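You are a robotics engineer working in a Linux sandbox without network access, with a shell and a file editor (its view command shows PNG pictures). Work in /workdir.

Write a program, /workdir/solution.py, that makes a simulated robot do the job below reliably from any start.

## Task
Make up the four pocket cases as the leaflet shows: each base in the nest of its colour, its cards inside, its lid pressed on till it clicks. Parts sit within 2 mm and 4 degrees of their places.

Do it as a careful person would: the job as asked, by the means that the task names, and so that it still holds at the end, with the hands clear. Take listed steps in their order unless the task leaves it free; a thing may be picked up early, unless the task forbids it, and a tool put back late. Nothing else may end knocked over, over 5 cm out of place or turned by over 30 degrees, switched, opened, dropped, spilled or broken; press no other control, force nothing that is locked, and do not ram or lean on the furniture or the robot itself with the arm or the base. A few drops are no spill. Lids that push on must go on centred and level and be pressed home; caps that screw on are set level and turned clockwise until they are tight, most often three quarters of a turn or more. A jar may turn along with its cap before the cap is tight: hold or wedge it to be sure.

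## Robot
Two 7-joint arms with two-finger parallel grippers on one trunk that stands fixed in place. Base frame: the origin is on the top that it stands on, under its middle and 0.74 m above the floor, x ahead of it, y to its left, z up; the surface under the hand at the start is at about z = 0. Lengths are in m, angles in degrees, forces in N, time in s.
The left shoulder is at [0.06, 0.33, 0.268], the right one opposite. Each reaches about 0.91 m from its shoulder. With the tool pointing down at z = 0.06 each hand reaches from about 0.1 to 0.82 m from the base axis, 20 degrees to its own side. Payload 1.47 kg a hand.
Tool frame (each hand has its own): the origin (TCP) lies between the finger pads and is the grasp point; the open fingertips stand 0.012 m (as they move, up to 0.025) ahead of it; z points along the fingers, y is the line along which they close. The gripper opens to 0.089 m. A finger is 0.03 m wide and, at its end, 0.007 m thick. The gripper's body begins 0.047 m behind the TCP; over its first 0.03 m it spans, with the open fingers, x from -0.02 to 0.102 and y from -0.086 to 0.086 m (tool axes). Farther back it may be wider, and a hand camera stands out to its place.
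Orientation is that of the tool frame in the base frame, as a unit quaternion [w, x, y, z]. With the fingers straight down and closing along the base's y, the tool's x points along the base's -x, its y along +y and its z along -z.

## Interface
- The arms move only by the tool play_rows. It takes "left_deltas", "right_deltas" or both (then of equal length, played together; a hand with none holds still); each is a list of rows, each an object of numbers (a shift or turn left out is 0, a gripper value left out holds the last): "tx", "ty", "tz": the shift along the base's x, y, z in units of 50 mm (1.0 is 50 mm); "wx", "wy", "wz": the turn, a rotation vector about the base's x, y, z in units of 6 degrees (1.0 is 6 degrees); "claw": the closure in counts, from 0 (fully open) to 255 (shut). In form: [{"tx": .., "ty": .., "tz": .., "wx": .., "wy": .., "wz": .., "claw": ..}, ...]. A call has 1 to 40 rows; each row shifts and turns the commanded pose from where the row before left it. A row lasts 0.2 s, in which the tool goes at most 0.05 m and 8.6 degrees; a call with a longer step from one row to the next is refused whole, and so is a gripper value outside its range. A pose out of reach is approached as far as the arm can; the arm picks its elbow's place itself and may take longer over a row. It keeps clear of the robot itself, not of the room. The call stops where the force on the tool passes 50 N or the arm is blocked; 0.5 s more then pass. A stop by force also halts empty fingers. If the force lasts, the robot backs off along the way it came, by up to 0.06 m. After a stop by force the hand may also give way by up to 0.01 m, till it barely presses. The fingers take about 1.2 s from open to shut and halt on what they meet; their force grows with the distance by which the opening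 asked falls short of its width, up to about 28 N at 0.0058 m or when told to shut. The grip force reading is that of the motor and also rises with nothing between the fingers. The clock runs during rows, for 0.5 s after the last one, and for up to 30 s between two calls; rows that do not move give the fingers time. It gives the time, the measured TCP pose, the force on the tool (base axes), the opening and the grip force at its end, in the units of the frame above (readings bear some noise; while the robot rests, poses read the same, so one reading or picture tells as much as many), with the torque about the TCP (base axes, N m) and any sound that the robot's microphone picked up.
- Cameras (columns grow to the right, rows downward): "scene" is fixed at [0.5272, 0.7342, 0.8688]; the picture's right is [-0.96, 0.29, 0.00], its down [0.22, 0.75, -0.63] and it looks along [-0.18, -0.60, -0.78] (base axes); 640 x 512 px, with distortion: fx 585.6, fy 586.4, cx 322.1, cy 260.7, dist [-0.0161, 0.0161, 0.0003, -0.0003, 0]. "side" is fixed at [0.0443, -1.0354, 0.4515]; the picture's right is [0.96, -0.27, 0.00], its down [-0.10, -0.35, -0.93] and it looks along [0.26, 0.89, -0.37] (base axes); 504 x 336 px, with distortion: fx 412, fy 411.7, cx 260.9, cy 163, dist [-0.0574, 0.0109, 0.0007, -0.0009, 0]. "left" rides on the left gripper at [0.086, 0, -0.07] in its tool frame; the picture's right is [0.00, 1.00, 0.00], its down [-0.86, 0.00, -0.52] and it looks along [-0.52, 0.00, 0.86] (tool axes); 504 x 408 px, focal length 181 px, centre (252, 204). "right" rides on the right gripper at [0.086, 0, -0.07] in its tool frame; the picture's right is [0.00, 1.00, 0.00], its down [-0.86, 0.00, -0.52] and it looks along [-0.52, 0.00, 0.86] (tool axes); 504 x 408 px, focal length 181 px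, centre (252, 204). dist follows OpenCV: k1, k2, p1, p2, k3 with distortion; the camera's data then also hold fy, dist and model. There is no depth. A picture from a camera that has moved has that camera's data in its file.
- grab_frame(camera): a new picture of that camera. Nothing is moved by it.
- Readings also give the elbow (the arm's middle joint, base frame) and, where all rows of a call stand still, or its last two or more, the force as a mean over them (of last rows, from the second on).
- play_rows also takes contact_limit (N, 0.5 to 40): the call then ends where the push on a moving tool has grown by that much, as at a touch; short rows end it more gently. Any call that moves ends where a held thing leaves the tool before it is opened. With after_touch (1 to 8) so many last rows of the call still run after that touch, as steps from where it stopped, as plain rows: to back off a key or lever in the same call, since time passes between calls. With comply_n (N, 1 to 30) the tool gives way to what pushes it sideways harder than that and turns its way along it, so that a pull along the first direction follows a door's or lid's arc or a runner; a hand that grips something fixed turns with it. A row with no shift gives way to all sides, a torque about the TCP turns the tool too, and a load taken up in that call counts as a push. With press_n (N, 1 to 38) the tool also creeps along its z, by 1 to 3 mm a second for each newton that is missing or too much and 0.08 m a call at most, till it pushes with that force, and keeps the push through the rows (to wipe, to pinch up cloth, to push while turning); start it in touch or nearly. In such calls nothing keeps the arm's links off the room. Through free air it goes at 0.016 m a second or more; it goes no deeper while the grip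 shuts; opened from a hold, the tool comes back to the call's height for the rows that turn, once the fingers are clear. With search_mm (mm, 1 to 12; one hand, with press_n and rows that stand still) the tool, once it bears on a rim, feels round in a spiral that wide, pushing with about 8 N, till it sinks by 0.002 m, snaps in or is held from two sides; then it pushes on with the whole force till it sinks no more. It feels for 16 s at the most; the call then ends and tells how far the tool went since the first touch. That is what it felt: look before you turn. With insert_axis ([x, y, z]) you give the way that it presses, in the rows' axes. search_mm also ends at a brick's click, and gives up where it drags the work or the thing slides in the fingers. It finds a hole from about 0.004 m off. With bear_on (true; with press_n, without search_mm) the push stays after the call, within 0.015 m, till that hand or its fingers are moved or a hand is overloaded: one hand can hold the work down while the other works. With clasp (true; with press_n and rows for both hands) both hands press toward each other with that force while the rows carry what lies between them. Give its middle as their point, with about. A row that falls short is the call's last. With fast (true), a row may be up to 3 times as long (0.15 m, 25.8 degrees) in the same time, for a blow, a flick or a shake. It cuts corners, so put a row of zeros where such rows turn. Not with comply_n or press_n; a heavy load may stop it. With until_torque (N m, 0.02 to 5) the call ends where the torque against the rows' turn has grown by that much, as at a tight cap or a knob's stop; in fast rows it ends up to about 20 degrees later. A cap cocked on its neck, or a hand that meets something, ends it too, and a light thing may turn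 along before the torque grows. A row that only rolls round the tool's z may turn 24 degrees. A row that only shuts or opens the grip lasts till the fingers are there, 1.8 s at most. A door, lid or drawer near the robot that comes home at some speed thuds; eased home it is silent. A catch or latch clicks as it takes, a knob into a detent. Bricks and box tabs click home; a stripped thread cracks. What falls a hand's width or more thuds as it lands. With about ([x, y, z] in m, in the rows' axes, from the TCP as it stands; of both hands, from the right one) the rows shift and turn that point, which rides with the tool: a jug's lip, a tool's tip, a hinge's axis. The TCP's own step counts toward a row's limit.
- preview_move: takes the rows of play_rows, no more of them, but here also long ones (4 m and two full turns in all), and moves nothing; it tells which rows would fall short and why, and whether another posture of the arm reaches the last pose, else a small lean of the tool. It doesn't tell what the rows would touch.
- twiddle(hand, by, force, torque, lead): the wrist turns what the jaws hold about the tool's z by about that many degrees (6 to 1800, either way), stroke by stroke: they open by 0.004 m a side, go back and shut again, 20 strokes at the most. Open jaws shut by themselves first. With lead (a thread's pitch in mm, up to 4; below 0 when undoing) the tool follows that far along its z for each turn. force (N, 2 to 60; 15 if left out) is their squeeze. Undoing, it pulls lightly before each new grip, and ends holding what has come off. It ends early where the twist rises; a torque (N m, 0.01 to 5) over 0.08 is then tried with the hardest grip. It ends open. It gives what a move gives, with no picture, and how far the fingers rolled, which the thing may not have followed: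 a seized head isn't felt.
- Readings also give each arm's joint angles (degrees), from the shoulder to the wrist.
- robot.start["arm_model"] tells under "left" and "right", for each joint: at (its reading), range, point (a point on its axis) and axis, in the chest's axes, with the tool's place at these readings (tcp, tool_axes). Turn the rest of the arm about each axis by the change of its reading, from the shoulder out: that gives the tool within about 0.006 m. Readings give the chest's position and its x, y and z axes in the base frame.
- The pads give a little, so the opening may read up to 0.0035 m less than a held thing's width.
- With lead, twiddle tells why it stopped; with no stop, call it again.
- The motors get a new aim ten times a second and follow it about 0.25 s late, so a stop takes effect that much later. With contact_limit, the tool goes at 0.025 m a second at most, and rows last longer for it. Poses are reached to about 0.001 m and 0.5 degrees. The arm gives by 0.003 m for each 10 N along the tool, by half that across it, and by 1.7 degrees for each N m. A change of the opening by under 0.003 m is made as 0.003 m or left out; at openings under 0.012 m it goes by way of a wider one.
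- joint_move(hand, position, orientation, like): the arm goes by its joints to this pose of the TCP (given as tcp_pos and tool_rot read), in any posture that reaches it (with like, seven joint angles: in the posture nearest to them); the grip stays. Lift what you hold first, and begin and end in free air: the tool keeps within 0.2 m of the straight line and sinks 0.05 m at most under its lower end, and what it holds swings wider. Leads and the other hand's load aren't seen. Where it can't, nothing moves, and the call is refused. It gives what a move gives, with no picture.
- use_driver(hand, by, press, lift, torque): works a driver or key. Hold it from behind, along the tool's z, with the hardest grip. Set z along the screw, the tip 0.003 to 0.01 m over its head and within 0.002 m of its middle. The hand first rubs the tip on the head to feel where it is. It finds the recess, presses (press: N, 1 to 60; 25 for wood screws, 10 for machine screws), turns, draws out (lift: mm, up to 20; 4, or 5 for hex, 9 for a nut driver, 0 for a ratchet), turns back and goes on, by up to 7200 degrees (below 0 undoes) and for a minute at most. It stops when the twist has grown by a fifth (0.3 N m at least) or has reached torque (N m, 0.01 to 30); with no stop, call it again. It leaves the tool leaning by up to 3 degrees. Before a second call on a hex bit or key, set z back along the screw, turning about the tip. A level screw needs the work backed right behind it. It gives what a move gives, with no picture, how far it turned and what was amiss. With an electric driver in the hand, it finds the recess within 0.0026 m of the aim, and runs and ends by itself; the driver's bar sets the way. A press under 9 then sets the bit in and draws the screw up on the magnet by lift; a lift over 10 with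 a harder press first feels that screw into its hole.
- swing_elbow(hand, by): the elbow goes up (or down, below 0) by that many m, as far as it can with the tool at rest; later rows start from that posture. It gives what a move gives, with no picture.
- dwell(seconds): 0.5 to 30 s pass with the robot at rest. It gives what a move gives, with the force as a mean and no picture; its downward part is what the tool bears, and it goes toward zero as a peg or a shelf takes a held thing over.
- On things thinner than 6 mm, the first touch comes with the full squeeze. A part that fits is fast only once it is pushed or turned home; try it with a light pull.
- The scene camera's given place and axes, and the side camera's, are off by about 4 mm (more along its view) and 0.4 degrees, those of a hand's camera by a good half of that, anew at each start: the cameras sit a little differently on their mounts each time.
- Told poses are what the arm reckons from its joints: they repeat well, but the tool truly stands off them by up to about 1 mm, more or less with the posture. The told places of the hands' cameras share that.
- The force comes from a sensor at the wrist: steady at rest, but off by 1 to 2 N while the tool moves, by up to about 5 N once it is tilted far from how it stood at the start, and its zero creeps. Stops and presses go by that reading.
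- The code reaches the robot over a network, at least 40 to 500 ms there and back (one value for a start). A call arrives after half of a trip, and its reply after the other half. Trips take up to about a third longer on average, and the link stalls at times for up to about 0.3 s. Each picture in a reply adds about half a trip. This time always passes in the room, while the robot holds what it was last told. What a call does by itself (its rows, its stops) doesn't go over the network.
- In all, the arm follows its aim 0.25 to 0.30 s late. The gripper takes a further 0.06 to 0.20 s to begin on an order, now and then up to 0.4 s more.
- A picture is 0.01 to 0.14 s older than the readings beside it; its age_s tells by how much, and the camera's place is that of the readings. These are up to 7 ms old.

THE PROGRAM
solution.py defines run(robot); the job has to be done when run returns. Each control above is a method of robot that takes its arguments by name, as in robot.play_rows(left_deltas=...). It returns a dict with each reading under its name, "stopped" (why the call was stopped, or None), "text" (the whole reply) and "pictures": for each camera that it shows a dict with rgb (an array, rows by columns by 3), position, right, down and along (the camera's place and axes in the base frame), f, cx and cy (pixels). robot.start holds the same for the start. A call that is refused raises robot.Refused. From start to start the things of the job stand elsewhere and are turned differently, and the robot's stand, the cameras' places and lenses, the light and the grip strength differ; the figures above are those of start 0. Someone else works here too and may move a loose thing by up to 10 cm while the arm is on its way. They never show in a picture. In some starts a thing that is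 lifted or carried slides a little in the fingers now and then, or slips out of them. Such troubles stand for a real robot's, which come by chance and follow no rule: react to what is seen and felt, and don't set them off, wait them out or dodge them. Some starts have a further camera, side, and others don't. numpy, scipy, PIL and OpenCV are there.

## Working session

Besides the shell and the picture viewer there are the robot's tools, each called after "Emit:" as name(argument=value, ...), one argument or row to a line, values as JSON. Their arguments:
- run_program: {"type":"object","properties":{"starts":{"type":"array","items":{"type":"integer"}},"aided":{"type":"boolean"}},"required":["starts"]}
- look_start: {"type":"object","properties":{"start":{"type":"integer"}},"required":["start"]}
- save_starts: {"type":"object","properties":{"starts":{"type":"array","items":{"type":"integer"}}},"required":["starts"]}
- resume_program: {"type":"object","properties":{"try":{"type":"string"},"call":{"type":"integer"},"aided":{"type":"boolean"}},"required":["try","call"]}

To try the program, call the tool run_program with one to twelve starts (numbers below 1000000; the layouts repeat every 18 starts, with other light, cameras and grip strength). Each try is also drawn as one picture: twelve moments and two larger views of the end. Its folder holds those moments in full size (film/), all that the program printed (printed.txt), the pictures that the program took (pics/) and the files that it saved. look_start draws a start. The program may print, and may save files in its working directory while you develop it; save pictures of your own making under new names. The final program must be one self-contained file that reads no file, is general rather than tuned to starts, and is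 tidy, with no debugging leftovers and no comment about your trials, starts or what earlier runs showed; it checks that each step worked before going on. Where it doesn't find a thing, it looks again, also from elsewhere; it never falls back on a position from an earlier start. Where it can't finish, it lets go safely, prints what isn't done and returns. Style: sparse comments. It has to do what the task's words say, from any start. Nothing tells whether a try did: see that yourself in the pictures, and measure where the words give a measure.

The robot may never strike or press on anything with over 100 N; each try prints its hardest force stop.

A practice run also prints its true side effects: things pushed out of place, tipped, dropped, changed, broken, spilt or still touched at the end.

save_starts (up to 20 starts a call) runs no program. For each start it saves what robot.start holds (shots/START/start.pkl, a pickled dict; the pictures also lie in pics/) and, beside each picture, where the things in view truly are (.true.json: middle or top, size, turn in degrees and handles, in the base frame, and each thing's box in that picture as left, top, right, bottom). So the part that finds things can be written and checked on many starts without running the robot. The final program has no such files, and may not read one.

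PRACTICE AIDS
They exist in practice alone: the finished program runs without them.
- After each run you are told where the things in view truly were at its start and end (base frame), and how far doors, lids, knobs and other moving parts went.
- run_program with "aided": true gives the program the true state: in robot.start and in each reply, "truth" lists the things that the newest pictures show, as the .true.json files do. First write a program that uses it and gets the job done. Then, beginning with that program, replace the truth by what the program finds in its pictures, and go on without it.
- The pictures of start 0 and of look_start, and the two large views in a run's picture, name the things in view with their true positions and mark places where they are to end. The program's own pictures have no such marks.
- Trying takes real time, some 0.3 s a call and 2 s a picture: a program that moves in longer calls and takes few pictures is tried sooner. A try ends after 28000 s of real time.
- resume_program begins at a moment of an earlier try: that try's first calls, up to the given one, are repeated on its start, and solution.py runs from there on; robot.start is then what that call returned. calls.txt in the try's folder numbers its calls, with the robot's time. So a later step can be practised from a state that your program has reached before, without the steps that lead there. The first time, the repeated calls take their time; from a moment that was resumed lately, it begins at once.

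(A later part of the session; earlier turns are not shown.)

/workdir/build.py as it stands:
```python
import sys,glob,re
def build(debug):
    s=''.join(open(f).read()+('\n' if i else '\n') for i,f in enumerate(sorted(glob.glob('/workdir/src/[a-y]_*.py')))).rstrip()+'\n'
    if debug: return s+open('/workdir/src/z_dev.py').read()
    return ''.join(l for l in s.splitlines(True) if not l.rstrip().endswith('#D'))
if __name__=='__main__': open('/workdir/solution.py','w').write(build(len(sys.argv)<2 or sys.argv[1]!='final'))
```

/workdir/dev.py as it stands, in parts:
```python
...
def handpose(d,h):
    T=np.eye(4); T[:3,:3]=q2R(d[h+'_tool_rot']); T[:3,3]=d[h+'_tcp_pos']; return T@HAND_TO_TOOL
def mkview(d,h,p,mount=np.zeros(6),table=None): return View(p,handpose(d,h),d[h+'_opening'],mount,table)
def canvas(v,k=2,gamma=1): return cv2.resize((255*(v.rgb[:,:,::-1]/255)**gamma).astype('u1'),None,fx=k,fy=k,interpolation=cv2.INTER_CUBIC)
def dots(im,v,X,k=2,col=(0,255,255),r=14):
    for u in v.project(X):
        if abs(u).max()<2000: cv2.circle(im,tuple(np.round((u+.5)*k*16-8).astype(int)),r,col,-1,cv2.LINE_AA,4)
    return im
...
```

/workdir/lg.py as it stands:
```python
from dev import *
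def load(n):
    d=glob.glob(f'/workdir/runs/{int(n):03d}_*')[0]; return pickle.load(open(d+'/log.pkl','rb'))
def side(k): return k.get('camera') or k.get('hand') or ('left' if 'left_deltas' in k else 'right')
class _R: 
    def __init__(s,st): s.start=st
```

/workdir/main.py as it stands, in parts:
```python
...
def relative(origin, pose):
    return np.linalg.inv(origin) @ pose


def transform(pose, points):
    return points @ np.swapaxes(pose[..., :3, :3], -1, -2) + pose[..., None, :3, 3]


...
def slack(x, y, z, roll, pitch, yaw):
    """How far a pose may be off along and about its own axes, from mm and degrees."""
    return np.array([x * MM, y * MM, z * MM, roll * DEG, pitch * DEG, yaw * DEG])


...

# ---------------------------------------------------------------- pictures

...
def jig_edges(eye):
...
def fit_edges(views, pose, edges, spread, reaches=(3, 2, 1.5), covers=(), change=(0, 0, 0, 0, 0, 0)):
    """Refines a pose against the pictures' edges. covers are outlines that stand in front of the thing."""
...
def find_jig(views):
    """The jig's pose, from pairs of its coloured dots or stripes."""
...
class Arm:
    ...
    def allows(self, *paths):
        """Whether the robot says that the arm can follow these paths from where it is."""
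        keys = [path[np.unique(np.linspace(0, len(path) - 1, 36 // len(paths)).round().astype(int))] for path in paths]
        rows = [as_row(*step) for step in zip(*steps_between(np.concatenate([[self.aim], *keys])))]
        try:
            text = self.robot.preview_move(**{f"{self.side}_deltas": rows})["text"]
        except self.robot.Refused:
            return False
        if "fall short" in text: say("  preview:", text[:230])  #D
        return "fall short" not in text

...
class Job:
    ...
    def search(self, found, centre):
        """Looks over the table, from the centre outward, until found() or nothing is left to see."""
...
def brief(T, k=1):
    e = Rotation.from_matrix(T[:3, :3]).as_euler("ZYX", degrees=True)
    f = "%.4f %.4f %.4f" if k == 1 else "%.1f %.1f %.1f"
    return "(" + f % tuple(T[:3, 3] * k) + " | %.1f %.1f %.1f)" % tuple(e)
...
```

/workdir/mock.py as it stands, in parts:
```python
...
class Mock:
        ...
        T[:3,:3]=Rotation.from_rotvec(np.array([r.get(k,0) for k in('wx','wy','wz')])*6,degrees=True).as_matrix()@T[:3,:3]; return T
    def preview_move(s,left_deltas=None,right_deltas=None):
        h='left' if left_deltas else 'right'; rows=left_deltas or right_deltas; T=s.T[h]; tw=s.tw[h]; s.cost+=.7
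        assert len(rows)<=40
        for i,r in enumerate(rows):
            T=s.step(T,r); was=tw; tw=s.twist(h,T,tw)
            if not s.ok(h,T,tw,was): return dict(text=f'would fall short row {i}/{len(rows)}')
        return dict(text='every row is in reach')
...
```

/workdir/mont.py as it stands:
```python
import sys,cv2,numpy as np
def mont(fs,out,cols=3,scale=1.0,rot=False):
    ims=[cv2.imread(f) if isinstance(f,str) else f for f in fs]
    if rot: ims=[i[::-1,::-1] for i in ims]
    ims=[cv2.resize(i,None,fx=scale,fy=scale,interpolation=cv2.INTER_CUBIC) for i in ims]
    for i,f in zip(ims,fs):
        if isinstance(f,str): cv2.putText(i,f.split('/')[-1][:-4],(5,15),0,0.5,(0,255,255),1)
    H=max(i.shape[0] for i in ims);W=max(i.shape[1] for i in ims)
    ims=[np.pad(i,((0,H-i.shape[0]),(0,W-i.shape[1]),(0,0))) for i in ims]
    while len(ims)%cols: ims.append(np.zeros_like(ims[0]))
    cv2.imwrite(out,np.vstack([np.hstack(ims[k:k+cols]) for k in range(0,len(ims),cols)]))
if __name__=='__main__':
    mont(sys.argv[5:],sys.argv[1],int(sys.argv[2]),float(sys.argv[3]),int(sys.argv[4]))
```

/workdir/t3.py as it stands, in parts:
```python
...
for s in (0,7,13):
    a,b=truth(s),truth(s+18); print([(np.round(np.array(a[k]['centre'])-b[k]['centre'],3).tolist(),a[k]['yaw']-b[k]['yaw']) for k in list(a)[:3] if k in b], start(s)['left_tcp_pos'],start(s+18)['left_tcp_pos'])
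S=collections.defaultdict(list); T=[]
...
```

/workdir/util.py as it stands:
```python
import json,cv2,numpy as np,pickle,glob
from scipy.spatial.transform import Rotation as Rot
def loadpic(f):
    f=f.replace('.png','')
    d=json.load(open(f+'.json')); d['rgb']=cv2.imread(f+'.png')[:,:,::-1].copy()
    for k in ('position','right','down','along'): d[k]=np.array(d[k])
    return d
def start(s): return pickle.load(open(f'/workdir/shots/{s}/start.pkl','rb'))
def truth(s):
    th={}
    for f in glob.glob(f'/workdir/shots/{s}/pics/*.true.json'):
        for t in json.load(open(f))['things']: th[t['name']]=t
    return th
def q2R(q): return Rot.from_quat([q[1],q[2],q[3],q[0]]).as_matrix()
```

Emit:
run_program(
  starts=[12,1,2,3],
  aided=true,
)

```text
start 12: the program ran to its end; ended at 1258 s after 1020 calls; force stops 0; side effects: none; picture: runs/012_start12/film.png
truly, at the start (base frame, m): red pocket case base middle [0.556, -0.323, 0.009], turned -89.0 degrees; white card pack middle [0.428, 0.365, 0.011], turned 174.0 degrees; blue pocket case base middle [0.163, 0.165, 0.009], turned 140.0 degrees; yellow card pack middle [0.304, -0.035, 0.011], turned -26.0 degrees; green pocket case base middle [0.29, 0.435, 0.009], turned -166.0 degrees; pink card pack middle [0.124, 0.022, 0.011], turned -53.0 degrees; black pocket case base middle [0.439, -0.083, 0.009], turned -33.0 degrees; teal card pack middle [0.198, 0.473, 0.011], turned 174.0 degrees; red pocket case lid middle [0.104, -0.193, 0.013], turned -172.0 degrees; blue pocket case lid middle [0.423, 0.524, 0.013], turned -64.0 degrees; green pocket case lid middle [0.362, 0.629, 0.013], turned 101.0 degrees; black pocket case lid middle [0.302, -0.179, 0.013], turned 112.0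 degrees; leaflet middle [0.64, 0.12, 0.133], turned -92.0 degrees
truly, at the end (base frame, m): red pocket case base middle [0.417, 0.202, 0.018], turned -90.0 degrees; white card pack middle [0.418, 0.202, 0.026], turned -90.0 degrees; blue pocket case base middle [0.417, 0.098, 0.018], turned 90.0 degrees; yellow card pack middle [0.417, 0.098, 0.025], turned -90.0 degrees; green pocket case base middle [0.293, 0.202, 0.018], turned 90.0 degrees; pink card pack middle [0.293, 0.202, 0.025], turned -90.0 degrees; black pocket case base middle [0.293, 0.099, 0.018], turned -90.0 degrees; teal card pack middle [0.294, 0.099, 0.025], turned -90.0 degrees; red pocket case lid middle [0.12, -0.179, 0.013], turned 180.0 degrees; blue pocket case lid middle [0.417, 0.098, 0.027], turned -90.0 degrees; green pocket case lid middle [0.293, 0.202, 0.027], turned 90.0 degrees; black pocket case lid middle [0.293, 0.099, 0.027], turned 90.0 degrees
ld meet the other arm; short by 0.003 m and 7.0 degrees; another posture of the arm reaches the last pose)
[979 1184]   preview: left hand would fall short: row 2, 3, 4, 5, 6 (row 2: the arm would meet the other arm; short by 0.002 m and 6.0 degrees; another posture of the arm reaches the last pose)
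[980 1184]   preview: left hand would fall short: row 2, 3, 4, 5, 6 (row 2: the arm would meet the other arm; short by 0.003 m and 7.0 degrees; another posture of the arm reaches the last pose)
[981 1184]   preview: left hand would fall short: row 2 (row 2: the arm would meet the other arm; short by 0.003 m and 7.0 degrees; no clear posture reaches the last pose from here; it does with the tool turned by [-11.0, -11.0, 0.0] degrees about the 
[982 1184]   preview: left hand would fall short: row 2 (row 2: the arm would meet the other arm; short by 0.002 m and 6.0 degrees; no clear posture reaches the last pose from here; it does with the tool turned by [-11.0, -11.0, 0.0] degrees about the 
[984 1184] plan left (0.1204 -0.1809 -0.0002 | 89.6 0.0 -0.0) grip (0.0054 0.0000 0.0278 | 0.0 15.0 0.0) 0.074 turn None ev 9.09 w 3.9 [-82.15   0.45 171.74]
[987 1196]   shut 0.0596 [77.9, 21.2, 4.8, 133.3, 1.3, 10.7, -9.4]
[988 1196]   in hand (-0.3 0.1 -0.2 | 0.2 -0.0 0.1) sup 0.70 sc 0.62
[992 1203]     left stopped in row 16 (left hand) F None [ 0.1196 -0.1746  0.028 ] [-0.3, 0.2, 0.3]
[995 1206] == lid black
[998 1216] plan right (0.3267 -0.2697 0.0000 | -157.4 0.0 -0.0) grip (0.0000 0.0000 0.0290 | 0.0 0.0 0.0) 0.074 turn 180 ev 11.75 w 1.5 [ 12.73   0.27 189.9 ]
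[1001 1220] plan right (0.3275 -0.2691 0.0002 | 22.3 0.0 0.0) grip (0.0000 0.0000 0.0290 | 180.0 0.0 0.0) 0.074 turn 0 ev 17.45 w 4.8 [ 12.82   0.27 189.44]
[1004 1226]   shut 0.0592 [-3.9, -10.7, 19.3, 168.4, 9.4, 22.0, -15.8]
[1005 1226]   in hand (0.2 -0.1 -0.3 | -0.1 0.1 0.0) sup 0.71 sc 0.66
[1007 1230]   hover jig (0.2 -0.1 -0.2 | 0.0 0.0 -0.0) sup 0.90 part (0.2 -0.0 0.1 | 0.0 0.5 0.0) sup 0.77 sc 0.61
[1008 1232]   above (0.3 0.1 25.9 | 0.1 -0.1 0.1)
[1009 1236]     right stopped in row 15 (right hand) F None [0.2924 0.0981 0.0451] [-0.1, -1.5, 0.9]
[1009 1236]   down (0.1 -0.2 0.8 | 0.1 -0.1 0.1)
[1017 1249]     right stopped in row 13 (right hand) F snap [0.2934 0.0984 0.0638] [-0.4, -2.9, 3.4]
[1017 1249]   pressed (-0.7 -0.6 -0.5 | -0.1 0.1 0.1) snap
[1020 1258] real time 1650 cpu 113
The red case still lacks its lid.
The blue case is made up.
The green case is made up.
The black case is made up.

start 1: the program ran to its end; ended at 980 s after 1133 calls; force stops 0; side effects: none; picture: runs/012_start1/film.png
truly, at the start (base frame, m): red pocket case base middle [0.27, -0.186, 0.009], turned -88.0 degrees; white card pack middle [0.576, 0.298, 0.011], turned -142.0 degrees; blue pocket case base middle [0.144, 0.209, 0.009], turned -138.0 degrees; yellow card pack middle [0.398, -0.279, 0.011], turned -71.0 degrees; green pocket case base middle [0.437, 0.221, 0.009], turned -171.0 degrees; pink card pack middle [0.131, -0.194, 0.011], turned -146.0 degrees; black pocket case base middle [0.401, -0.13, 0.009], turned -101.0 degrees; teal card pack middle [0.312, 0.256, 0.011], turned -168.0 degrees; red pocket case lid middle [0.202, -0.418, 0.013], turned 136.0 degrees; blue pocket case lid middle [0.403, 0.417, 0.013], turned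 -161.0 degrees; green pocket case lid middle [0.132, 0.458, 0.013], turned 36.0 degrees; black pocket case lid middle [0.405, -0.444, 0.013], turned -43.0 degrees; leaflet middle [0.633, -0.04, 0.133], turned -86.0 degrees
truly, at the end (base frame, m): red pocket case base middle [0.417, 0.102, 0.018], turned -90.0 degrees; white card pack middle [0.417, 0.102, 0.025], turned -90.0 degrees; blue pocket case base middle [0.417, -0.002, 0.018], turned -90.0 degrees; yellow card pack middle [0.418, -0.002, 0.025], turned -90.0 degrees; green pocket case base middle [0.293, 0.102, 0.018], turned 90.0 degrees; pink card pack middle [0.12, -0.18, 0.011], turned -150.0 degrees; black pocket case base middle [0.293, -0.001, 0.018], turned -90.0 degrees; teal card pack middle [0.294, -0.001, 0.025], turned -90.0 degrees; red pocket case lid middle [0.417, 0.102, 0.027], turned -90.0 degrees; blue pocket case lid middle [0.417, -0.002, 0.027], turned 90.0 degrees; green pocket case lid middle [0.132, 0.458, 0.013], turned 36.0 degrees; black pocket case lid middle [0.293, -0.001, 0.027], turned 90.0 degrees
[1079 896]   hover jig (-0.3 0.2 -0.3 | 0.0 0.0 -0.0) sup 0.91 part (0.2 -0.0 -0.0 | 0.0 -0.4 -0.0) sup 0.77 sc 0.61
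[1080 897]   above (0.5 0.1 26.0 | -0.0 -0.1 -0.2)
[1081 901]     right stopped in row 16 (right hand) F None [ 0.2927 -0.0023  0.0454] [-0.2, 0.1, 0.5]
[1081 901]   down (0.5 0.3 0.6 | -0.0 -0.1 -0.2)
[1087 910]     right stopped in row 12 (right hand) F snap [ 0.2939 -0.0011  0.0634] [-0.7, -0.9, 2.5]
[1087 910]   pressed (-1.1 -0.9 -0.9 | -0.1 0.1 -0.1) snap
[1088 911] == lid blue
[1091 918] plan left (0.4026 0.4149 -0.0000 | 108.6 0.0 0.0) grip (0.0000 0.0000 0.0290 | 180.0 0.0 0.0) 0.074 turn 0 ev 2.24 w 1.8 [ 13.92   0.35 274.68]
[1096 923] plan left (0.4028 0.4167 0.0002 | 108.8 0.0 -0.0) grip (0.0000 0.0000 0.0290 | 180.0 0.0 0.0) 0.074 turn 0 ev 6.02 w 5.0 [ 14.2    0.35 274.61]
[1099 929]   shut 0.0597 [-14.1, 2.9, -0.1, 153.2, 0.2, 23.7, 94.1]
[1100 929]   in hand (-0.4 0.1 -0.4 | 0.1 -0.0 0.2) sup 0.74 sc 0.64
[1102 934]   hover jig (-0.3 -0.3 -0.4 | -0.0 -0.1 -0.0) sup 0.92 part (0.7 -0.0 -5.2 | -0.1 -0.4 -0.0) sup 0.74 sc 0.67
[1103 935]   above (-0.4 0.3 26.0 | -0.2 0.0 0.2)
[1104 938]     left stopped in row 12 (left hand) F None [ 0.4173 -0.0025  0.0516] [0.4, 0.7, 1.2]
[1104 938]   down (-0.3 0.2 7.2 | -0.2 0.0 0.2)
blue lid: it didn't go in
[1108 944]     left stopped in row 14 (left hand) F None [ 0.4208 -0.1503  0.0361] [-0.1, 0.2, 0.9]
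[1112 948] == lid blue
[1113 948] plan left (0.4208 -0.1503 0.0002 | 179.8 -0.0 0.0) grip (0.0000 0.0000 0.0290 | 0.0 0.0 0.0) 0.074 turn 180 ev 5.19 w 4.5 [-53.08   0.6  232.86]
[1116 950] plan left (0.4210 -0.1502 0.0001 | 179.7 -0.0 0.0) grip (0.0000 0.0000 0.0290 | 0.0 0.0 0.0) 0.074 turn 180 ev 11.29 w 5.1 [-53.07   0.6  232.8 ]
[1119 955]   shut 0.0591 [44.7, 39.9, 9.9, 94.9, -8.9, 46.0, 58.4]
[1120 955]   in hand (1.0 0.0 -0.2 | -0.1 -0.0 0.2) sup 0.60 sc 0.62
[1122 958]   hover jig (-0.1 -0.3 -0.1 | 0.1 -0.0 -0.0) sup 0.90 part (0.2 -0.0 0.1 | 0.0 -0.4 -0.0) sup 0.61 sc 0.71
[1123 959]   above (0.4 0.1 25.9 | 0.3 -0.0 -0.1)
[1124 963]     left stopped in row 15 (left hand) F None [ 0.4181 -0.0026  0.0448] [0.0, 0.3, 0.6]
[1124 963]   down (-0.2 0.3 0.6 | 0.3 -0.0 0.0)
[1130 972]     left stopped in row 12 (left hand) F snap [ 0.4173 -0.0019  0.0642] [-1.5, 1.7, 4.3]
[1130 972]   pressed (-0.4 -0.3 -0.1 | 0.3 -0.1 -0.2) snap
[1133 980] real time 1765 cpu 152
The red case is made up.
The blue case is made up.
The green case still lacks its card pack, lid.
The black case is made up.

start 2: the program ran to its end; ended at 205 s after 128 calls; force stops 0; side effects: pocket base green is still touched; picture: runs/012_start2/film.png
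truly, at the start (base frame, m): red pocket case base middle [0.114, -0.072, 0.009], turned -3.0 degrees; white card pack middle [0.372, 0.347, 0.011], turned -94.0 degrees; blue pocket case base middle [0.215, 0.229, 0.009], turned 88.0 degrees; yellow card pack middle [0.311, -0.297, 0.011], turned -111.0 degrees; green pocket case base middle [0.42, 0.225, 0.009], turned -122.0 degrees; pink card pack middle [0.215, -0.184, 0.011], turned 99.0 degrees; black pocket case base middle [0.407, -0.174, 0.009], turned -36.0 degrees; teal card pack middle [0.268, 0.352, 0.011], turned -159.0 degrees; red pocket case lid middle [0.22, -0.427, 0.013], turned -26.0 degrees; blue pocket case lid middle [0.346, 0.495, 0.013], turned 136.0 degrees; green pocket case lid middle [0.109, 0.448, 0.013], turned 122.0 degrees; black pocket case lid middle [0.374, -0.469, 0.013], turned 103.0 degrees; leaflet middle [0.609, 0.06, 0.133], turned -90.0 degrees
truly, at the end (base frame, m): red pocket case base middle [0.367, 0.102, 0.018], turned -90.0 degrees; white card pack middle [0.372, 0.347, 0.011], turned -94.0 degrees; blue pocket case base middle [0.367, -0.002, 0.018], turned 90.0 degrees; yellow card pack middle [0.311, -0.297, 0.011], turned -111.0 degrees; green pocket case base middle [0.244, 0.103, 0.022], turned -90.0 degrees; pink card pack middle [0.215, -0.184, 0.011], turned 99.0 degrees; black pocket case base middle [0.243, -0.002, 0.018], turned 90.0 degrees; teal card pack middle [0.268, 0.352, 0.011], turned -159.0 degrees; red pocket case lid middle [0.22, -0.427, 0.013], turned -26.0 degrees; blue pocket case lid middle [0.346, 0.495, 0.013], turned 136.0 degrees; green pocket case lid middle [0.109, 0.448, 0.013], turned 122.0 degrees; black pocket case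 lid middle [0.374, -0.469, 0.013], turned 103.0 degrees; leaflet middle [0.609, 0.06, 0.133], turned -90.0 degrees
fall short: row 5 (row 5: the arm would meet the other arm; short by 0.036 m and 7.0 degrees; no clear posture reaches the last pose from here; it does with the tool turned by [4.0, 14.0, 0.0] degrees about the ba
[121 185]   preview: right hand would fall short: row 5 (row 5: the arm would meet the other arm; short by 0.008 m and 0.0 degrees; no clear posture reaches the last pose from here; it does with the tool turned by [-11.0, 11.0, 0.0] degrees about the 
[122 185]   preview: right hand would fall short: row 5 (row 5: the arm would meet the other arm; short by 0.034 m and 0.0 degrees; no clear posture reaches the last pose from here; it does with the tool turned by [0.0, 15.0, 0.0] degrees about the ba
[123 185]   preview: right hand would fall short: row 5 (row 5: the arm would meet the other arm; short by 0.037 m and 0.0 degrees; no clear posture reaches the last pose from here; it does with the tool turned by [0.0, 15.0, 0.0] degrees about the ba
[124 185]   preview: right hand would fall short: row 5 (row 5: the arm would meet the other arm; short by 0.029 m and 0.0 degrees; no clear posture reaches the last pose from here; it does with the tool turned by [0.0, 15.0, 0.0] degrees about the ba
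[125 185]   preview: right hand would fall short: row 5 (row 5: the arm would meet the other arm; short by 0.009 m and 2.0 degrees; no clear posture reaches the last pose from here; it does with the tool turned by [-4.0, 14.0, 0.0] degrees about the b
[126 185]   preview: right hand would fall short: row 5 (row 5: the arm would meet the other arm; short by 0.009 m and 2.0 degrees; no clear posture reaches the last pose from here; it does with the tool turned by [-8.0, 13.0, 0.0] degrees about the b
[127 185]   preview: right hand would fall short: row 5 (row 5: the arm would meet the other arm; short by 0.036 m and 7.0 degrees; no clear posture reaches the last pose from here; it does with the tool turned by [7.0, 13.0, 0.0] degrees about the ba
[128 185]   preview: right hand would fall short: row 5 (row 5: the arm would meet the other arm; short by 0.036 m and 7.0 degrees; no clear posture reaches the last pose from here; it does with the tool turned by [4.0, 14.0, 0.0] degrees about the ba
Stopped: there is no clear place to put it down
[128 185] real time 177 cpu 16
The red case still lacks its card pack, lid.
The blue case still lacks its card pack, lid.
The green case still lacks its base, card pack, lid.
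The black case still lacks its card pack, lid.

start 3: the program ran to its end; ended at 772 s after 714 calls; force stops 0; side effects: none; picture: runs/012_start3/film.png
truly, at the start (base frame, m): red pocket case base middle [0.326, -0.177, 0.009], turned -88.0 degrees; white card pack middle [0.334, 0.583, 0.011], turned 10.0 degrees; blue pocket case base middle [0.274, 0.344, 0.009], turned 23.0 degrees; yellow card pack middle [0.067, -0.204, 0.011], turned 97.0 degrees; green pocket case base middle [0.429, 0.343, 0.009], turned -108.0 degrees; pink card pack middle [0.277, -0.282, 0.011], turned 165.0 degrees; black pocket case base middle [0.432, -0.055, 0.009], turned -80.0 degrees; teal card pack middle [0.176, 0.412, 0.011], turned 10.0 degrees; red pocket case lid middle [0.148, 0.058, 0.013], turned 22.0 degrees; blue pocket case lid middle [0.461, 0.637, 0.013], turned -107.0 degrees; green pocket case lid middle [0.194, 0.656, 0.013], turned 15.0 degrees; black pocket case lid middle [0.458, -0.196, 0.013], turned 118.0 degrees; leaflet middle [0.64, 0.071, 0.133], turned -92.0 degrees
truly, at the end (base frame, m): red pocket case base middle [0.417, 0.202, 0.018], turned -90.0 degrees; white card pack middle [0.418, 0.202, 0.026], turned -90.0 degrees; blue pocket case base middle [0.417, 0.098, 0.018], turned -90.0 degrees; yellow card pack middle [0.09, -0.181, 0.011], turned 90.0 degrees; green pocket case base middle [0.3, 0.361, 0.009], turned -90.0 degrees; pink card pack middle [0.277, -0.282, 0.011], turned 165.0 degrees; black pocket case base middle [0.293, 0.098, 0.018], turned -90.0 degrees; teal card pack middle [0.293, 0.099, 0.025], turned -90.0 degrees; red pocket case lid middle [0.452, 0.331, 0.013], turned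 90.0 degrees; blue pocket case lid middle [0.461, 0.637, 0.013], turned -107.0 degrees; green pocket case lid middle [0.194, 0.656, 0.013], turned 15.0 degrees; black pocket case lid middle [0.293, 0.098, 0.027], turned 90.0 degrees
5 -0.5 -0.5 | 0.1 0.1 0.0) sup 0.41 sc 0.56
[657 686]   hover jig (-0.3 -2.4 0.0 | -0.1 -0.2 -0.0) sup 0.88 part (0.7 -0.3 0.3 | 0.1 1.2 0.0) sup 0.64 sc 0.63
[658 688]   above (0.5 -0.3 25.4 | -0.1 -0.2 -0.0)
[659 690]     left stopped in row 10 (left hand) F None [0.4191 0.2021 0.0557] [0.6, 0.4, 0.7]
[659 690]   down (-0.1 -0.0 11.2 | -0.1 -0.3 -0.0)
red lid: it didn't go in
[663 696]     left stopped in row 16 (left hand) F None [0.4515 0.3311 0.0294] [0.3, 0.3, 1.0]
[666 699] == lid black
[669 704] plan right (0.4540 -0.1887 0.0000 | 36.5 0.0 0.0) grip (0.0000 0.0000 0.0290 | 180.0 0.0 0.0) 0.074 turn 0 ev 4.13 w 1.2 [ 19.73   0.42 196.77]
[672 710] plan right (0.4571 -0.1951 0.0002 | 27.6 0.0 -0.0) grip (0.0000 0.0000 0.0290 | 180.0 0.0 0.0) 0.074 turn 0 ev 6.46 w 3.6 [ 18.76   0.42 188.83]
[675 715]   shut 0.0595 [10.0, 12.5, 8.3, 139.9, -4.0, 27.4, -5.8]
[676 715]   in hand (-1.1 0.9 -0.0 | -0.2 0.5 0.1) sup 0.43 sc 0.58
[678 719]   hover jig (0.6 2.1 0.4 | 0.1 -0.1 0.0) sup 0.91 part (3.2 0.1 1.5 | -0.0 -2.8 -0.0) sup 0.78 sc 0.64
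[679 721]   above (-0.4 -0.2 25.7 | 0.0 0.0 0.2)
[680 723]     right stopped in row 10 (right hand) F None [0.2938 0.0978 0.054 ] [-0.7, 0.1, -0.8]
[680 723]   down (0.9 0.5 10.0 | 0.0 -0.1 0.2)
black lid: it didn't go in
[684 730]     right stopped in row 16 (right hand) F None [ 0.3001 -0.0308  0.0292] [-0.1, -0.3, 0.0]
[689 734] == lid black
[690 734] plan right (0.3045 -0.0295 0.0003 | -0.0 0.0 0.0) grip (0.0000 0.0000 0.0290 | 180.0 0.0 0.0) 0.074 turn 0 ev 1.55 w 3.7 [ 50.87   0.39 129.1 ]
[695 739] plan right (0.3014 -0.0294 0.0000 | -0.1 -0.0 0.0) grip (0.0000 0.0000 0.0290 | 180.0 0.0 0.0) 0.074 turn 0 ev 3.11 w 3.5 [ 51.23   0.39 128.67]
[698 744]   shut 0.0595 [12.4, 10.0, 37.0, 146.2, -13.5, 26.6, 61.1]
[699 744]   in hand (0.6 0.5 -0.3 | 0.3 0.1 0.1) sup 0.33 sc 0.50
[701 747]   hover jig (0.5 2.0 0.3 | 0.1 -0.1 0.0) sup 0.93 part (-0.4 0.1 1.2 | -0.1 -2.1 -0.0) sup 0.53 sc 0.58
[702 749]   above (-0.1 0.5 25.1 | 0.1 0.1 0.0)
[703 752]     right stopped in row 15 (right hand) F None [0.2936 0.0984 0.0451] [0.1, -0.1, 0.2]
[703 752]   down (-0.5 0.1 0.8 | 0.2 0.0 0.0)
[711 763]     right stopped in row 12 (right hand) F snap [0.294  0.099  0.0637] [-0.7, -1.4, 2.2]
[711 763]   pressed (-0.3 0.0 -0.6 | -0.2 0.1 0.1) snap
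[714 772] real time 1089 cpu 86
The red case still lacks its lid.
The blue case still lacks its card pack, lid.
The green case still lacks its base, card pack, lid.
The black case is made up.
```

```bash
cd /workdir; cat > show.py <<'E'
import sys,re,glob
f=glob.glob(f'/workdir/runs/{int(sys.argv[1]):03d}_start{sys.argv[2]}/printed.txt')[0] if len(sys.argv[1])<4 else sys.argv[1]
lo,hi=(int(sys.argv[3]),int(sys.argv[4])) if len(sys.argv)>4 else (0,1e9)
skip=sys.argv[5] if len(sys.argv)>5 else 'above|calib|things'
n=0;prev=[]
def flush():
    global prev
    if prev:
        import collections
        print('      previews:',dict(collections.Counter(prev))); prev=[]
for l in open(f):
    m=re.match(r'\[(\d+) \d+\]',l)
    if m: n=int(m.group(1))
    if not lo<=n<=hi: continue
    if 'preview:' in l:
        m=re.search(r'(left|right).*\(row (\d+): ([^;]*)',l)
        prev.append(m.group(1)[0]+m.group(2)+' '+m.group(3).replace('the arm would meet the ','').replace(' at its end (1 is at the shoulder)','')[:18] if m else l[-30:]); continue
    if re.search(skip,l) or re.search(r'hand\) F None',l): continue
    flush()
    l=re.sub(r'-?0\.0 -?0\.0\)',')',l); l=l.replace('0.0000','0'); l=re.sub(r'^\[(\d+) \d+\]',r'\1',l)
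    print(l.rstrip()[:175])
flush()
E
python3 show.py 12 2 0 200; python3 show.py 12 3 0 130
```

```text
31 lookout right [ 75.     0.42   0.24 225.  ] 12
34 lookout right [ 75.     0.42   0.24 315.  ] 12
34 == base red
35 plan right (0.1130 -0.0700 0.0001 | -92.4 ) grip (0.0110 0 0.0293 | 0.0 ) 0.075 turn 180 ev -1.94 w 2.1 [ 78.08   0.25 189.54]
38 plan right (0.1143 -0.0718 -0.0001 | 87.4 ) grip (-0.0110 0 0.0293 | 180.0 ) 0.075 turn 0 ev -5.06 w 3.4 [ 77.72   0.25 189.69]
41   shut 0.0547 [63.2, -15.0, 18.3, 172.3, 12.3, 22.6, -18.0]
42   in hand (-0.5 -0.0 0.3 | -0.5 -0.1 -0.1) sup 0.70 sc 0.64
44   hover jig (-0.4 0.1 -0.2 | -0.0 -0.1 -0.1) sup 0.91 part (-2.3 -0.4 -2.7 | -0.1 0.5 0.0) sup 0.67 sc 0.72
46   down (-0.3 0.1 -0.2 | 0.0 0.1 0.1)
51 == base black
52 plan right (0.4085 -0.1732 -0.0001 | -125.7 ) grip (0 0 0.0293 | 0.0 ) 0.075 turn 0 ev -2.77 w 2.5 [ 24.23   0.38 210.09]
55 plan right (0.4078 -0.1744 -0.0001 | -125.6 ) grip (0 0 0.0293 | 0.0 ) 0.075 turn 0 ev -6.97 w 3.8 [ 24.1    0.38 210.34]
58   shut 0.0547 [28.2, 7.2, -3.9, 147.2, 1.2, 25.8, -31.1]
59   in hand (0.8 0.2 -0.4 | -0.2 0.2 0.2) sup 0.59 sc 0.65
61   hover jig (0.5 -0.3 -0.4 | -0.0 0.1 0.1) sup 0.87 part (2.0 -0.0 -1.2 | -0.1 0.8 -0.0) sup 0.63 sc 0.64
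63   down (-0.0 0.3 -0.9 | -0.1 -0.1 -0.2)
66 == base blue
67 plan right (0.2141 0.2277 0 | -2.5 ) grip (0 0 0.0293 | 0.0 ) 0.075 turn 0 ev -4.72 w 1.6 [ 74.56   0.58 282.99]
70 plan right (0.2145 0.2291 -0.0001 | 177.0 ) grip (0 0 0.0293 | 180.0 ) 0.075 turn 180 ev -8.37 w 3.2 [ 74.55   0.58 282.47]
73   shut 0.0547 [60.4, 37.1, 16.0, 101.0, -13.6, 43.7, -93.8]
74   in hand (-0.4 -0.3 -0.4 | 0.2 0.3 0.2) sup 0.49 sc 0.64
76   hover jig (0.7 0.2 0.1 | 0.1 ) sup 0.93 part (-0.6 -0.1 -0.6 | -0.0 -0.2 -0.0) sup 0.69 sc 0.64
78   down (0.2 0.5 -0.8 | 0.2 )
81 == base green
82 plan right (0.4089 0.2042 -0 | 147.9 ) grip (0 0 0.0293 | 180.0 ) 0.075 turn 180 ev -2.56 w 1.2 [ 56.85   0.64 271.02]
85 plan right (0.4196 0.2254 0 | 147.9 ) grip (0 0 0.0293 | 180.0 ) 0.075 turn 180 ev -6.62 w 3.9 [ 57.08   0.66 270.79]
88 plan right (0.4206 0.2259 -0.0003 | 148.0 ) grip (0 0 0.0293 | 180.0 ) 0.075 turn 180 ev -10.70 w 3.8 [ 57.03   0.66 270.95]
91   shut 0.0547 [51.6, 51.6, 8.1, 73.8, -7.8, 55.0, -86.8]
92   in hand (0.0 0.0 0.0 | -0.2 0.1 0.2) sup 0.68 sc 0.61
94   hover jig (0.2 -0.3 -0.3 | -0.0 ) sup 0.93 part (-1.5 -0.1 -2.6 | 0.1 0.9 0.0) sup 0.59 sc 0.65
96   down (0.4 0.2 3.6 | 0.2 0.2 -0.2)
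green base: it didn't go in
      previews: {'r5 other arm': 32}
Stopped: there is no clear place to put it down
128 real time 177 cpu 16
The red case still lacks its card pack, lid.
The blue case still lacks its card pack, lid.
The green case still lacks its base, card pack, lid.
The black case still lacks its card pack, lid.
29 lookout right [75.    0.42  0.24 90.  ] 12
29 == base red
30 plan right (0.3263 -0.1792 -0 | 1.7 ) grip (0 0 0.0293 | 180.0 ) 0.075 turn 0 ev -0.29 w 2.0 [ 29.52   0.31 152.22]
35 plan right (0.3268 -0.1761 -0.0002 | -178.3 ) grip (0 0 0.0293 | 0.0 ) 0.075 turn 180 ev -7.54 w 4.6 [ 29.98   0.31 151.7 ]
38   shut 0.0549 [28.2, -4.2, 1.9, 162.1, 0.8, 22.0, 27.7]
39   in hand (0.3 -0.8 0.2 | -0.2 -0.1 0.2) sup 0.65 sc 0.69
41   hover jig (-0.1 2.4 0.7 | 0.2 -0.2 -0.1) sup 0.84 part (0.3 -0.3 -0.3 | -0.1 -0.5 0.0) sup 0.80 sc 0.69
43   down (-0.4 0.0 -0.7 | -0.1 -0.3 0.0)
46 == base black
47 plan right (0.4356 -0.0667 0 | -169.5 ) grip (0 0 0.0293 | 0.0 ) 0.075 turn 180 ev -0.84 w 0.9 [ 35.03   0.46 155.5 ]
50 plan right (0.4328 -0.0543 -0.0001 | 9.6 ) grip (0 0 0.0293 | 180.0 ) 0.075 turn 0 ev -5.14 w 3.8 [ 36.48   0.46 153.14]
53   shut 0.0549 [27.9, 19.0, 8.4, 129.8, -4.9, 31.6, 30.5]
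54   in hand (-0.7 1.0 -0.1 | -0.1 -0.1 -0.1) sup 0.65 sc 0.63
56   hover jig (0.4 2.2 0.5 | 0.1 -0.1 -0.0) sup 0.87 part (4.1 0.2 -0.4 | -0.1 4.0 0.0) sup 0.55 sc 0.59
58   down (0.2 0.2 2.5 | -0.1 -0.2 -0.0)
black base: it didn't go in
65 == base black
66 plan right (0.3008 -0.0294 -0.0002 | -0.1 ) grip (0 0 0.0293 | 180.0 ) 0.075 turn 0 ev -4.79 w 3.8 [ 51.31   0.39 128.56]
69 plan right (0.3008 -0.0296 -0.0001 | 0.9 ) grip (0 0 0.0293 | 180.0 ) 0.075 turn 0 ev -8.62 w 3.6 [ 51.29   0.39 129.6 ]
72   shut 0.0549 [37.4, 7.9, 13.3, 146.6, -4.2, 25.8, 53.8]
73   in hand (-0.8 0.9 -0.0 | -0.3 0.1 0.1) sup 0.61 sc 0.60
75   hover jig (0.4 2.0 0.4 | 0.1 -0.1 -0.0) sup 0.86 part (4.6 0.2 0.1 | -0.1 3.6 0.0) sup 0.59 sc 0.58
77   down (0.1 0.0 2.8 | 0.1 -0.2 0.2)
black base: it didn't go in
84 == base black
85 plan right (0.3010 -0.0289 -0.0001 | 179.0 ) grip (0 0 0.0293 | 0.0 ) 0.075 turn 180 ev -4.69 w 3.8 [ 51.33   0.39 127.65]
88 plan right (0.3009 -0.0288 -0 | -1.3 ) grip (0 0 0.0293 | 180.0 ) 0.075 turn 0 ev -8.59 w 3.6 [ 51.35   0.39 127.35]
91   shut 0.0549 [35.5, 8.0, 15.3, 146.5, -5.0, 26.1, 56.3]
92   in hand (-0.0 0.9 -0.7 | -0.2 0.2 0.2) sup 0.61 sc 0.65
94   hover jig (0.4 2.1 0.4 | 0.1 -0.1 -0.0) sup 0.87 part (4.5 0.2 0.3 | 0.1 3.5 0.0) sup 0.62 sc 0.57
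96   down (0.1 0.1 -0.4 | 0.1 0.2 0.1)
99 == base blue
102 plan left (0.2766 0.3421 -0 | 113.6 ) grip (0 0 0.0293 | 180.0 ) 0.075 turn 0 ev -2.98 w 1.4 [  3.2    0.22 290.35]
105 plan left (0.2760 0.3475 -0.0003 | 113.2 ) grip (0 0 0.0293 | 180.0 ) 0.075 turn 0 ev -6.58 w 3.3 [  4.64   0.22 288.59]
108   shut 0.0549 [-18.5, -24.0, 22.1, 179.0, 21.2, 25.0, 95.7]
109   in hand (-0.9 -0.7 0.7 | 0.0 0.1 -0.0) sup 0.55 sc 0.62
111   hover jig (-1.1 -1.9 0.9 | 0.0 -0.1 0.0) sup 0.64 part (-2.5 -0.1 -2.4 | 0.1 -0.5 0.0) sup 0.55 sc 0.66
113   down (-0.0 0.6 3.5 | 0.2 -0.2 -0.1)
blue base: it didn't go in
121 == base blue
122 plan left (0.4202 -0.0316 -0.0001 | -179.3 ) grip (0 0 0.0293 | 0.0 ) 0.075 turn 180 ev -7.00 w 4.2 [-45.12   0.51 225.79]
125 plan left (0.4196 -0.0320 -0.0002 | 0.4 ) grip (0 0 0.0293 | 180.0 ) 0.075 turn 0 ev -13.86 w 4.5 [-45.19   0.51 225.58]
128   shut 0.0549 [38.3, 25.6, 7.0, 119.2, -4.9, 35.5, 48.7]
129   in hand (-0.6 -0.6 0.3 | 0.2 -0.0 0.1) sup 0.63 sc 0.68
```

```bash
cd /workdir; grep -h calib runs/012_start3/printed.txt runs/012_start2/printed.txt | cut -c1-140; python3 - <<'E'
from lg import *
st,L=pickle.load(open('runs/012_start3/log.pkl','rb'))
for i,(n,k,o) in enumerate(L,1):
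    if n=='grab_frame' and 35<i<60:
        print(i,[ (t['name'][:14],t['centre'],t['yaw'],t['tilt'],t['foot_top_z']) for t in o['truth'] if 'black pocket case base' in t['name'] or 'red pocket case base' in t['name']])
print(o.keys() if n=='grab_frame' else '')
E
```

```text
[5 10] calib left 0.87 (0.3523 0.1519 0.0000 | 0.2 0.0 0.0) [-0.   0.2 -0.3  0.4  0.2  0.1]
[8 15] calib left 0.51 (0.3548 0.1521 0.0000 | 0.4 0.0 0.0) [ 0.6  3.7 -0.2  0.6 -0.2 -0.1]
[12 21] calib left 0.87 (0.3560 0.1517 0.0000 | 0.3 0.0 0.0) [-0.2  1.5  0.1  0.2 -0.3 -0.2]
[19 36] calib right 0.72 (0.3507 0.1481 0.0000 | -0.5 0.0 0.0) [-0.   0.  -0.1  1.1 -0.1 -0.1]
[22 41] calib right 0.5 (0.3533 0.1464 0.0000 | -0.3 0.0 0.0) [-2.3 -0.3  1.5  0.6  0.1  0.1]
[26 47] calib right 0.78 (0.3554 0.1488 0.0000 | -0.3 0.0 0.0) [-0.2 -0.6  2.   0.4  0.2  0.1]
[5 12] calib left 0.94 (0.3033 0.0490 0.0000 | 0.3 0.0 0.0) [-0.  -1.5  2.6  0.1 -0.1 -0. ]
[8 18] calib left 0.94 (0.3049 0.0502 0.0000 | 0.3 0.0 0.0) [ 0.4  0.1  3.7  0.1  0.  -0. ]
[13 27] calib left 0.94 (0.3050 0.0501 0.0000 | 0.3 0.0 0.0) [ 0.2 -0.   3.7  0.1  0.   0. ]
[20 46] calib right 0.87 (0.3067 0.0493 0.0000 | -0.2 0.0 0.0) [ 0.  -0.2  0.3  0.  -0.1 -0.1]
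[25 56] calib right 0.87 (0.3047 0.0502 0.0000 | -0.2 0.0 0.0) [ 0.4 -1.9 -0.8  0.  -0.1 -0.1]
[28 62] calib right 0.86 (0.3046 0.0502 0.0000 | -0.2 0.0 0.0) [ 0.4 -1.9 -0.7  0.  -0.1 -0.1]
39 [('red pocket cas', [0.326, -0.176, 0.009], -88.0, 0, [0.0, 0.017]), ('black pocket c', [0.432, -0.055, 0.009], -80.0, 0, [0.0, 0.017])]
41 [('red pocket cas', [0.417, 0.2, 0.035], -90.0, 0, [0.026, 0.043]), ('black pocket c', [0.432, -0.055, 0.009], -80.0, 0, [0.0, 0.017])]
46 [('red pocket cas', [0.417, 0.202, 0.018], -90.0, 0, [0.01, 0.027]), ('black pocket c', [0.432, -0.055, 0.009], -80.0, 0, [0.0, 0.017])]
49 [('red pocket cas', [0.417, 0.202, 0.018], -90.0, 0, [0.01, 0.027]), ('black pocket c', [0.432, -0.055, 0.009], -80.0, 0, [0.0, 0.017])]
54 [('red pocket cas', [0.417, 0.202, 0.018], -90.0, 0, [0.01, 0.027]), ('black pocket c', [0.432, -0.054, 0.009], -80.0, 0, [0.0, 0.017])]
56 [('red pocket cas', [0.417, 0.202, 0.018], -90.0, 0, [0.01, 0.027]), ('black pocket c', [0.293, 0.096, 0.034], -90.0, 0, [0.026, 0.043])]
```

```bash
cd /workdir; cat > lg.py <<'E'
from dev import *
def load(n,s): return pickle.load(open(f'/workdir/runs/{int(n):03d}_start{s}/log.pkl','rb'))
def side(k): return k.get('camera') or k.get('hand') or ('left' if 'left_deltas' in k else 'right')
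class _R: 
    def __init__(s,st): s.start=st
def frames(st,L):
    """(call number, readings, hand, picture, truth)"""
    last=st; out=[]
    for i,(n,k,o) in enumerate(L,1):
        if isinstance(o,str): continue
        if n=='grab_frame': out.append((i,last,k['camera'],o['pictures'][k['camera']],{t['name']:t for t in o.get('truth',[])}))
        elif 'left_tcp_pos' in o and n!='preview_move': last=o
    return out
def heldname(d,h,th):
    if not .045<d[h+'_opening']<.0615: return None
    c=[(np.linalg.norm(np.subtract(t['centre'],d[h+'_tcp_pos'])),n) for n,t in th.items()]
    return min(c)[1] if c and min(c)[0]<.05 else None
E
python3 - <<'E'
from lg import *
for s in (12,1,2,3):
    st,L=load(12,s); F=frames(st,L); g=None; out=[]
    for i,d,h,p,th in F:
        n=heldname(d,h,th)
        if n is None: g=None; continue
        t=th[n]; H=handpose(d,h); r=transform(np.linalg.inv(H),np.array([t['centre']]))[0]*1000
        if g is None: g=r; continue
        out.append(f"{i}{n.split()[-1][0]}:{(r-g)[0]:.0f},{(r-g)[2]:.0f},{t['tilt']}")
    print(s,' '.join(out))
    print('   odd stops',[(i,o['stopped'][:90],o.get('heard')) for i,(n,k,o) in enumerate(L,1) if n=='play_rows' and not isinstance(o,str) and (o['stopped'] and 'as much as was asked' not in o['stopped'] or o.get('heard') not in (None,'snap'))])
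st,L=load(12,3); F=frames(st,L); ims=[]
V=[mkview(st,h,st['pictures'][h]) for h in('left','right')]; J=find_jig(V); print(brief(J))
for i,d,h,p,th in F[:6]:
    v=mkview(d,h,p); f=fit_edges([v],J,jig_edges,slack(5,5,5,1,1,1),(4,3,2,1.5)); im=canvas(v,2)
    dots(im,v,transform(J,jig_edges(0)[:,:3]),2,(255,0,255)); dots(im,v,transform(f.pose,jig_edges(0)[:,:3]),2); ims.append(im[130:620,200:800]); print(i,round(f.support,2),brief(relative(J,f.pose),1000))
mont(ims,'a.png',3,1)
E
```

```text
12 40b:0,0,0 45b:-0,-0,0 61b:1,-1,0 66b:1,-1,0 80b:0,-0,0 100b:-0,-0,0 105b:0,-1,0 121b:1,-1,0 126b:1,-0,0 140b:-0,-0,0 145b:0,-1,0 159b:-1,-1,0 174b:0,0,0 191b:1,-0,0 206p:-2,0,0 227p:0,-0,0 242p:1,-0,0 259p:1,-0,0 276l:-1,-1,0 295l:0,-0,0 325l:1,-0,0 368l:-1,-1,0 855l:-1,-1,0 926l:-1,-1,0 991l:0,-0,0 1007l:0,-0,0
   odd stops []
1 38b:0,-0,0 43b:1,-1,0 57b:1,-1,0 75b:1,-0,0 108b:0,-1,0 127b:-0,-1,0 132b:0,-0,0 147b:1,-1,0 162p:-0,-0,0 179p:-0,0,0 301p:1,0,0 641p:0,-0,0 871p:1,-0,0 1024p:0,0,0 1042l:0,-1,0 1058l:-1,-0,0 1079l:0,-0,0 1102l:-0,-7,0 1107l:-1,-7,0 1122l:-0,-1,0
   odd stops []
2 44b:-0,-1,0 61b:0,-0,0 76b:-1,-0,0 94b:-0,-1,0
   odd stops []
3 41b:-0,0,0 56b:-0,-1,0 61b:0,-0,0 75b:-0,-0,0 80b:1,-0,0 94b:1,-1,0 111b:-2,-2,0 116b:-2,-3,0 131b:0,-0,0 136b:1,0,0 150b:-0,0,0 155b:0,0,0 169b:-0,0,0 174b:-1,-0,0 188b:0,0,0 203b:-1,-0,0 208b:-0,0,0 222b:1,-0,0 227b:-1,0,0 241b:1,-0,0 246b:0,0,0 260b:0,-0,0 265b:1,0,0 279b:0,-0,0 284b:1,-0,0 298b:1,-0,0 303b:-0,-0,0 317b:0,-0,0 322b:-1,-0,0 341p:-1,-0,1 356p:-1,0,1 375p:-1,1,1 402p:-0,0,0 539l:-1,-1,0 544l:-0,-1,0 562l:0,-0,0 567l:-0,-1,0 581l:-0,0,0 586l:0,1,0 600l:0,-0,0 605l:0,-0,0 619l:0,0,0 624l:1,-0,0 638l:1,-0,0 643l:0,0,0 657l:0,-0,0 662l:1,-1,0 678l:0,-0,0 683l:0,-1,0 701l:0,-0,0
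   odd stops []
(0.3576 0.1533 0.0000 | 0.1 -0.0 0.0)
5 0.87 (-3.4 -1.3 0.3 | 0.1 -0.6 0.0)
8 0.89 (-1.8 -4.3 0.1 | 0.1 -0.3 0.2)
12 0.87 (1.1 -1.4 -0.0 | 0.1 -0.4 0.1)
19 0.72 (-2.5 -5.1 1.7 | -0.6 -1.3 0.1)
22 0.97 (-3.7 -2.7 3.5 | -0.3 0.0 -0.0)
26 0.97 (-0.5 -2.5 3.3 | -0.2 0.0 0.1)
```

View /workdir/a.png

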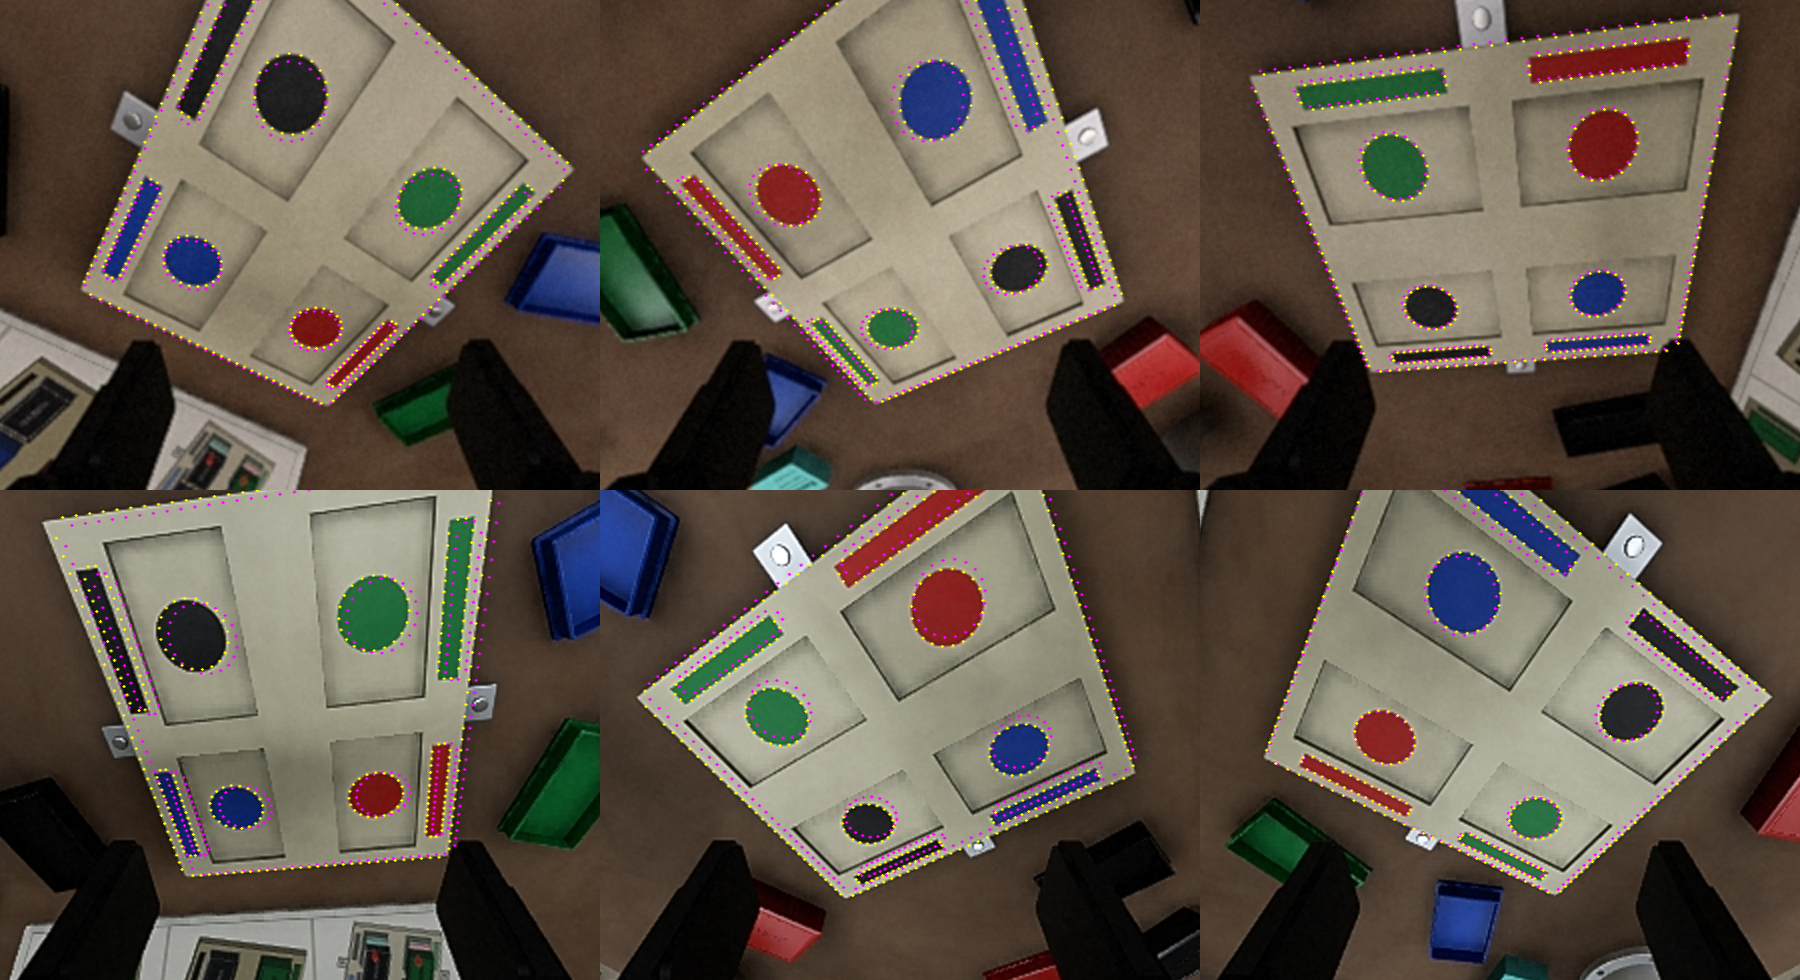

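```bash
cd /workdir; python3 - <<'E'
from lg import *
ims=[]
for s,ks in ((2,(42,44,59,61,92,94)),(1,(1100,1102,1077,1079,1040,1042))):
    st,L=load(12,s)
    for i,d,h,p,th in frames(st,L):
        if i in ks:
            im=(255*(p['rgb'][:,:,::-1]/255)**.7).astype('u1')[140:315,165:340]
            ims.append(cv2.resize(im,None,fx=2.6,fy=2.6,interpolation=cv2.INTER_CUBIC))
mont(ims,'a.png',4,1)
E
```

```text
(no output)
```

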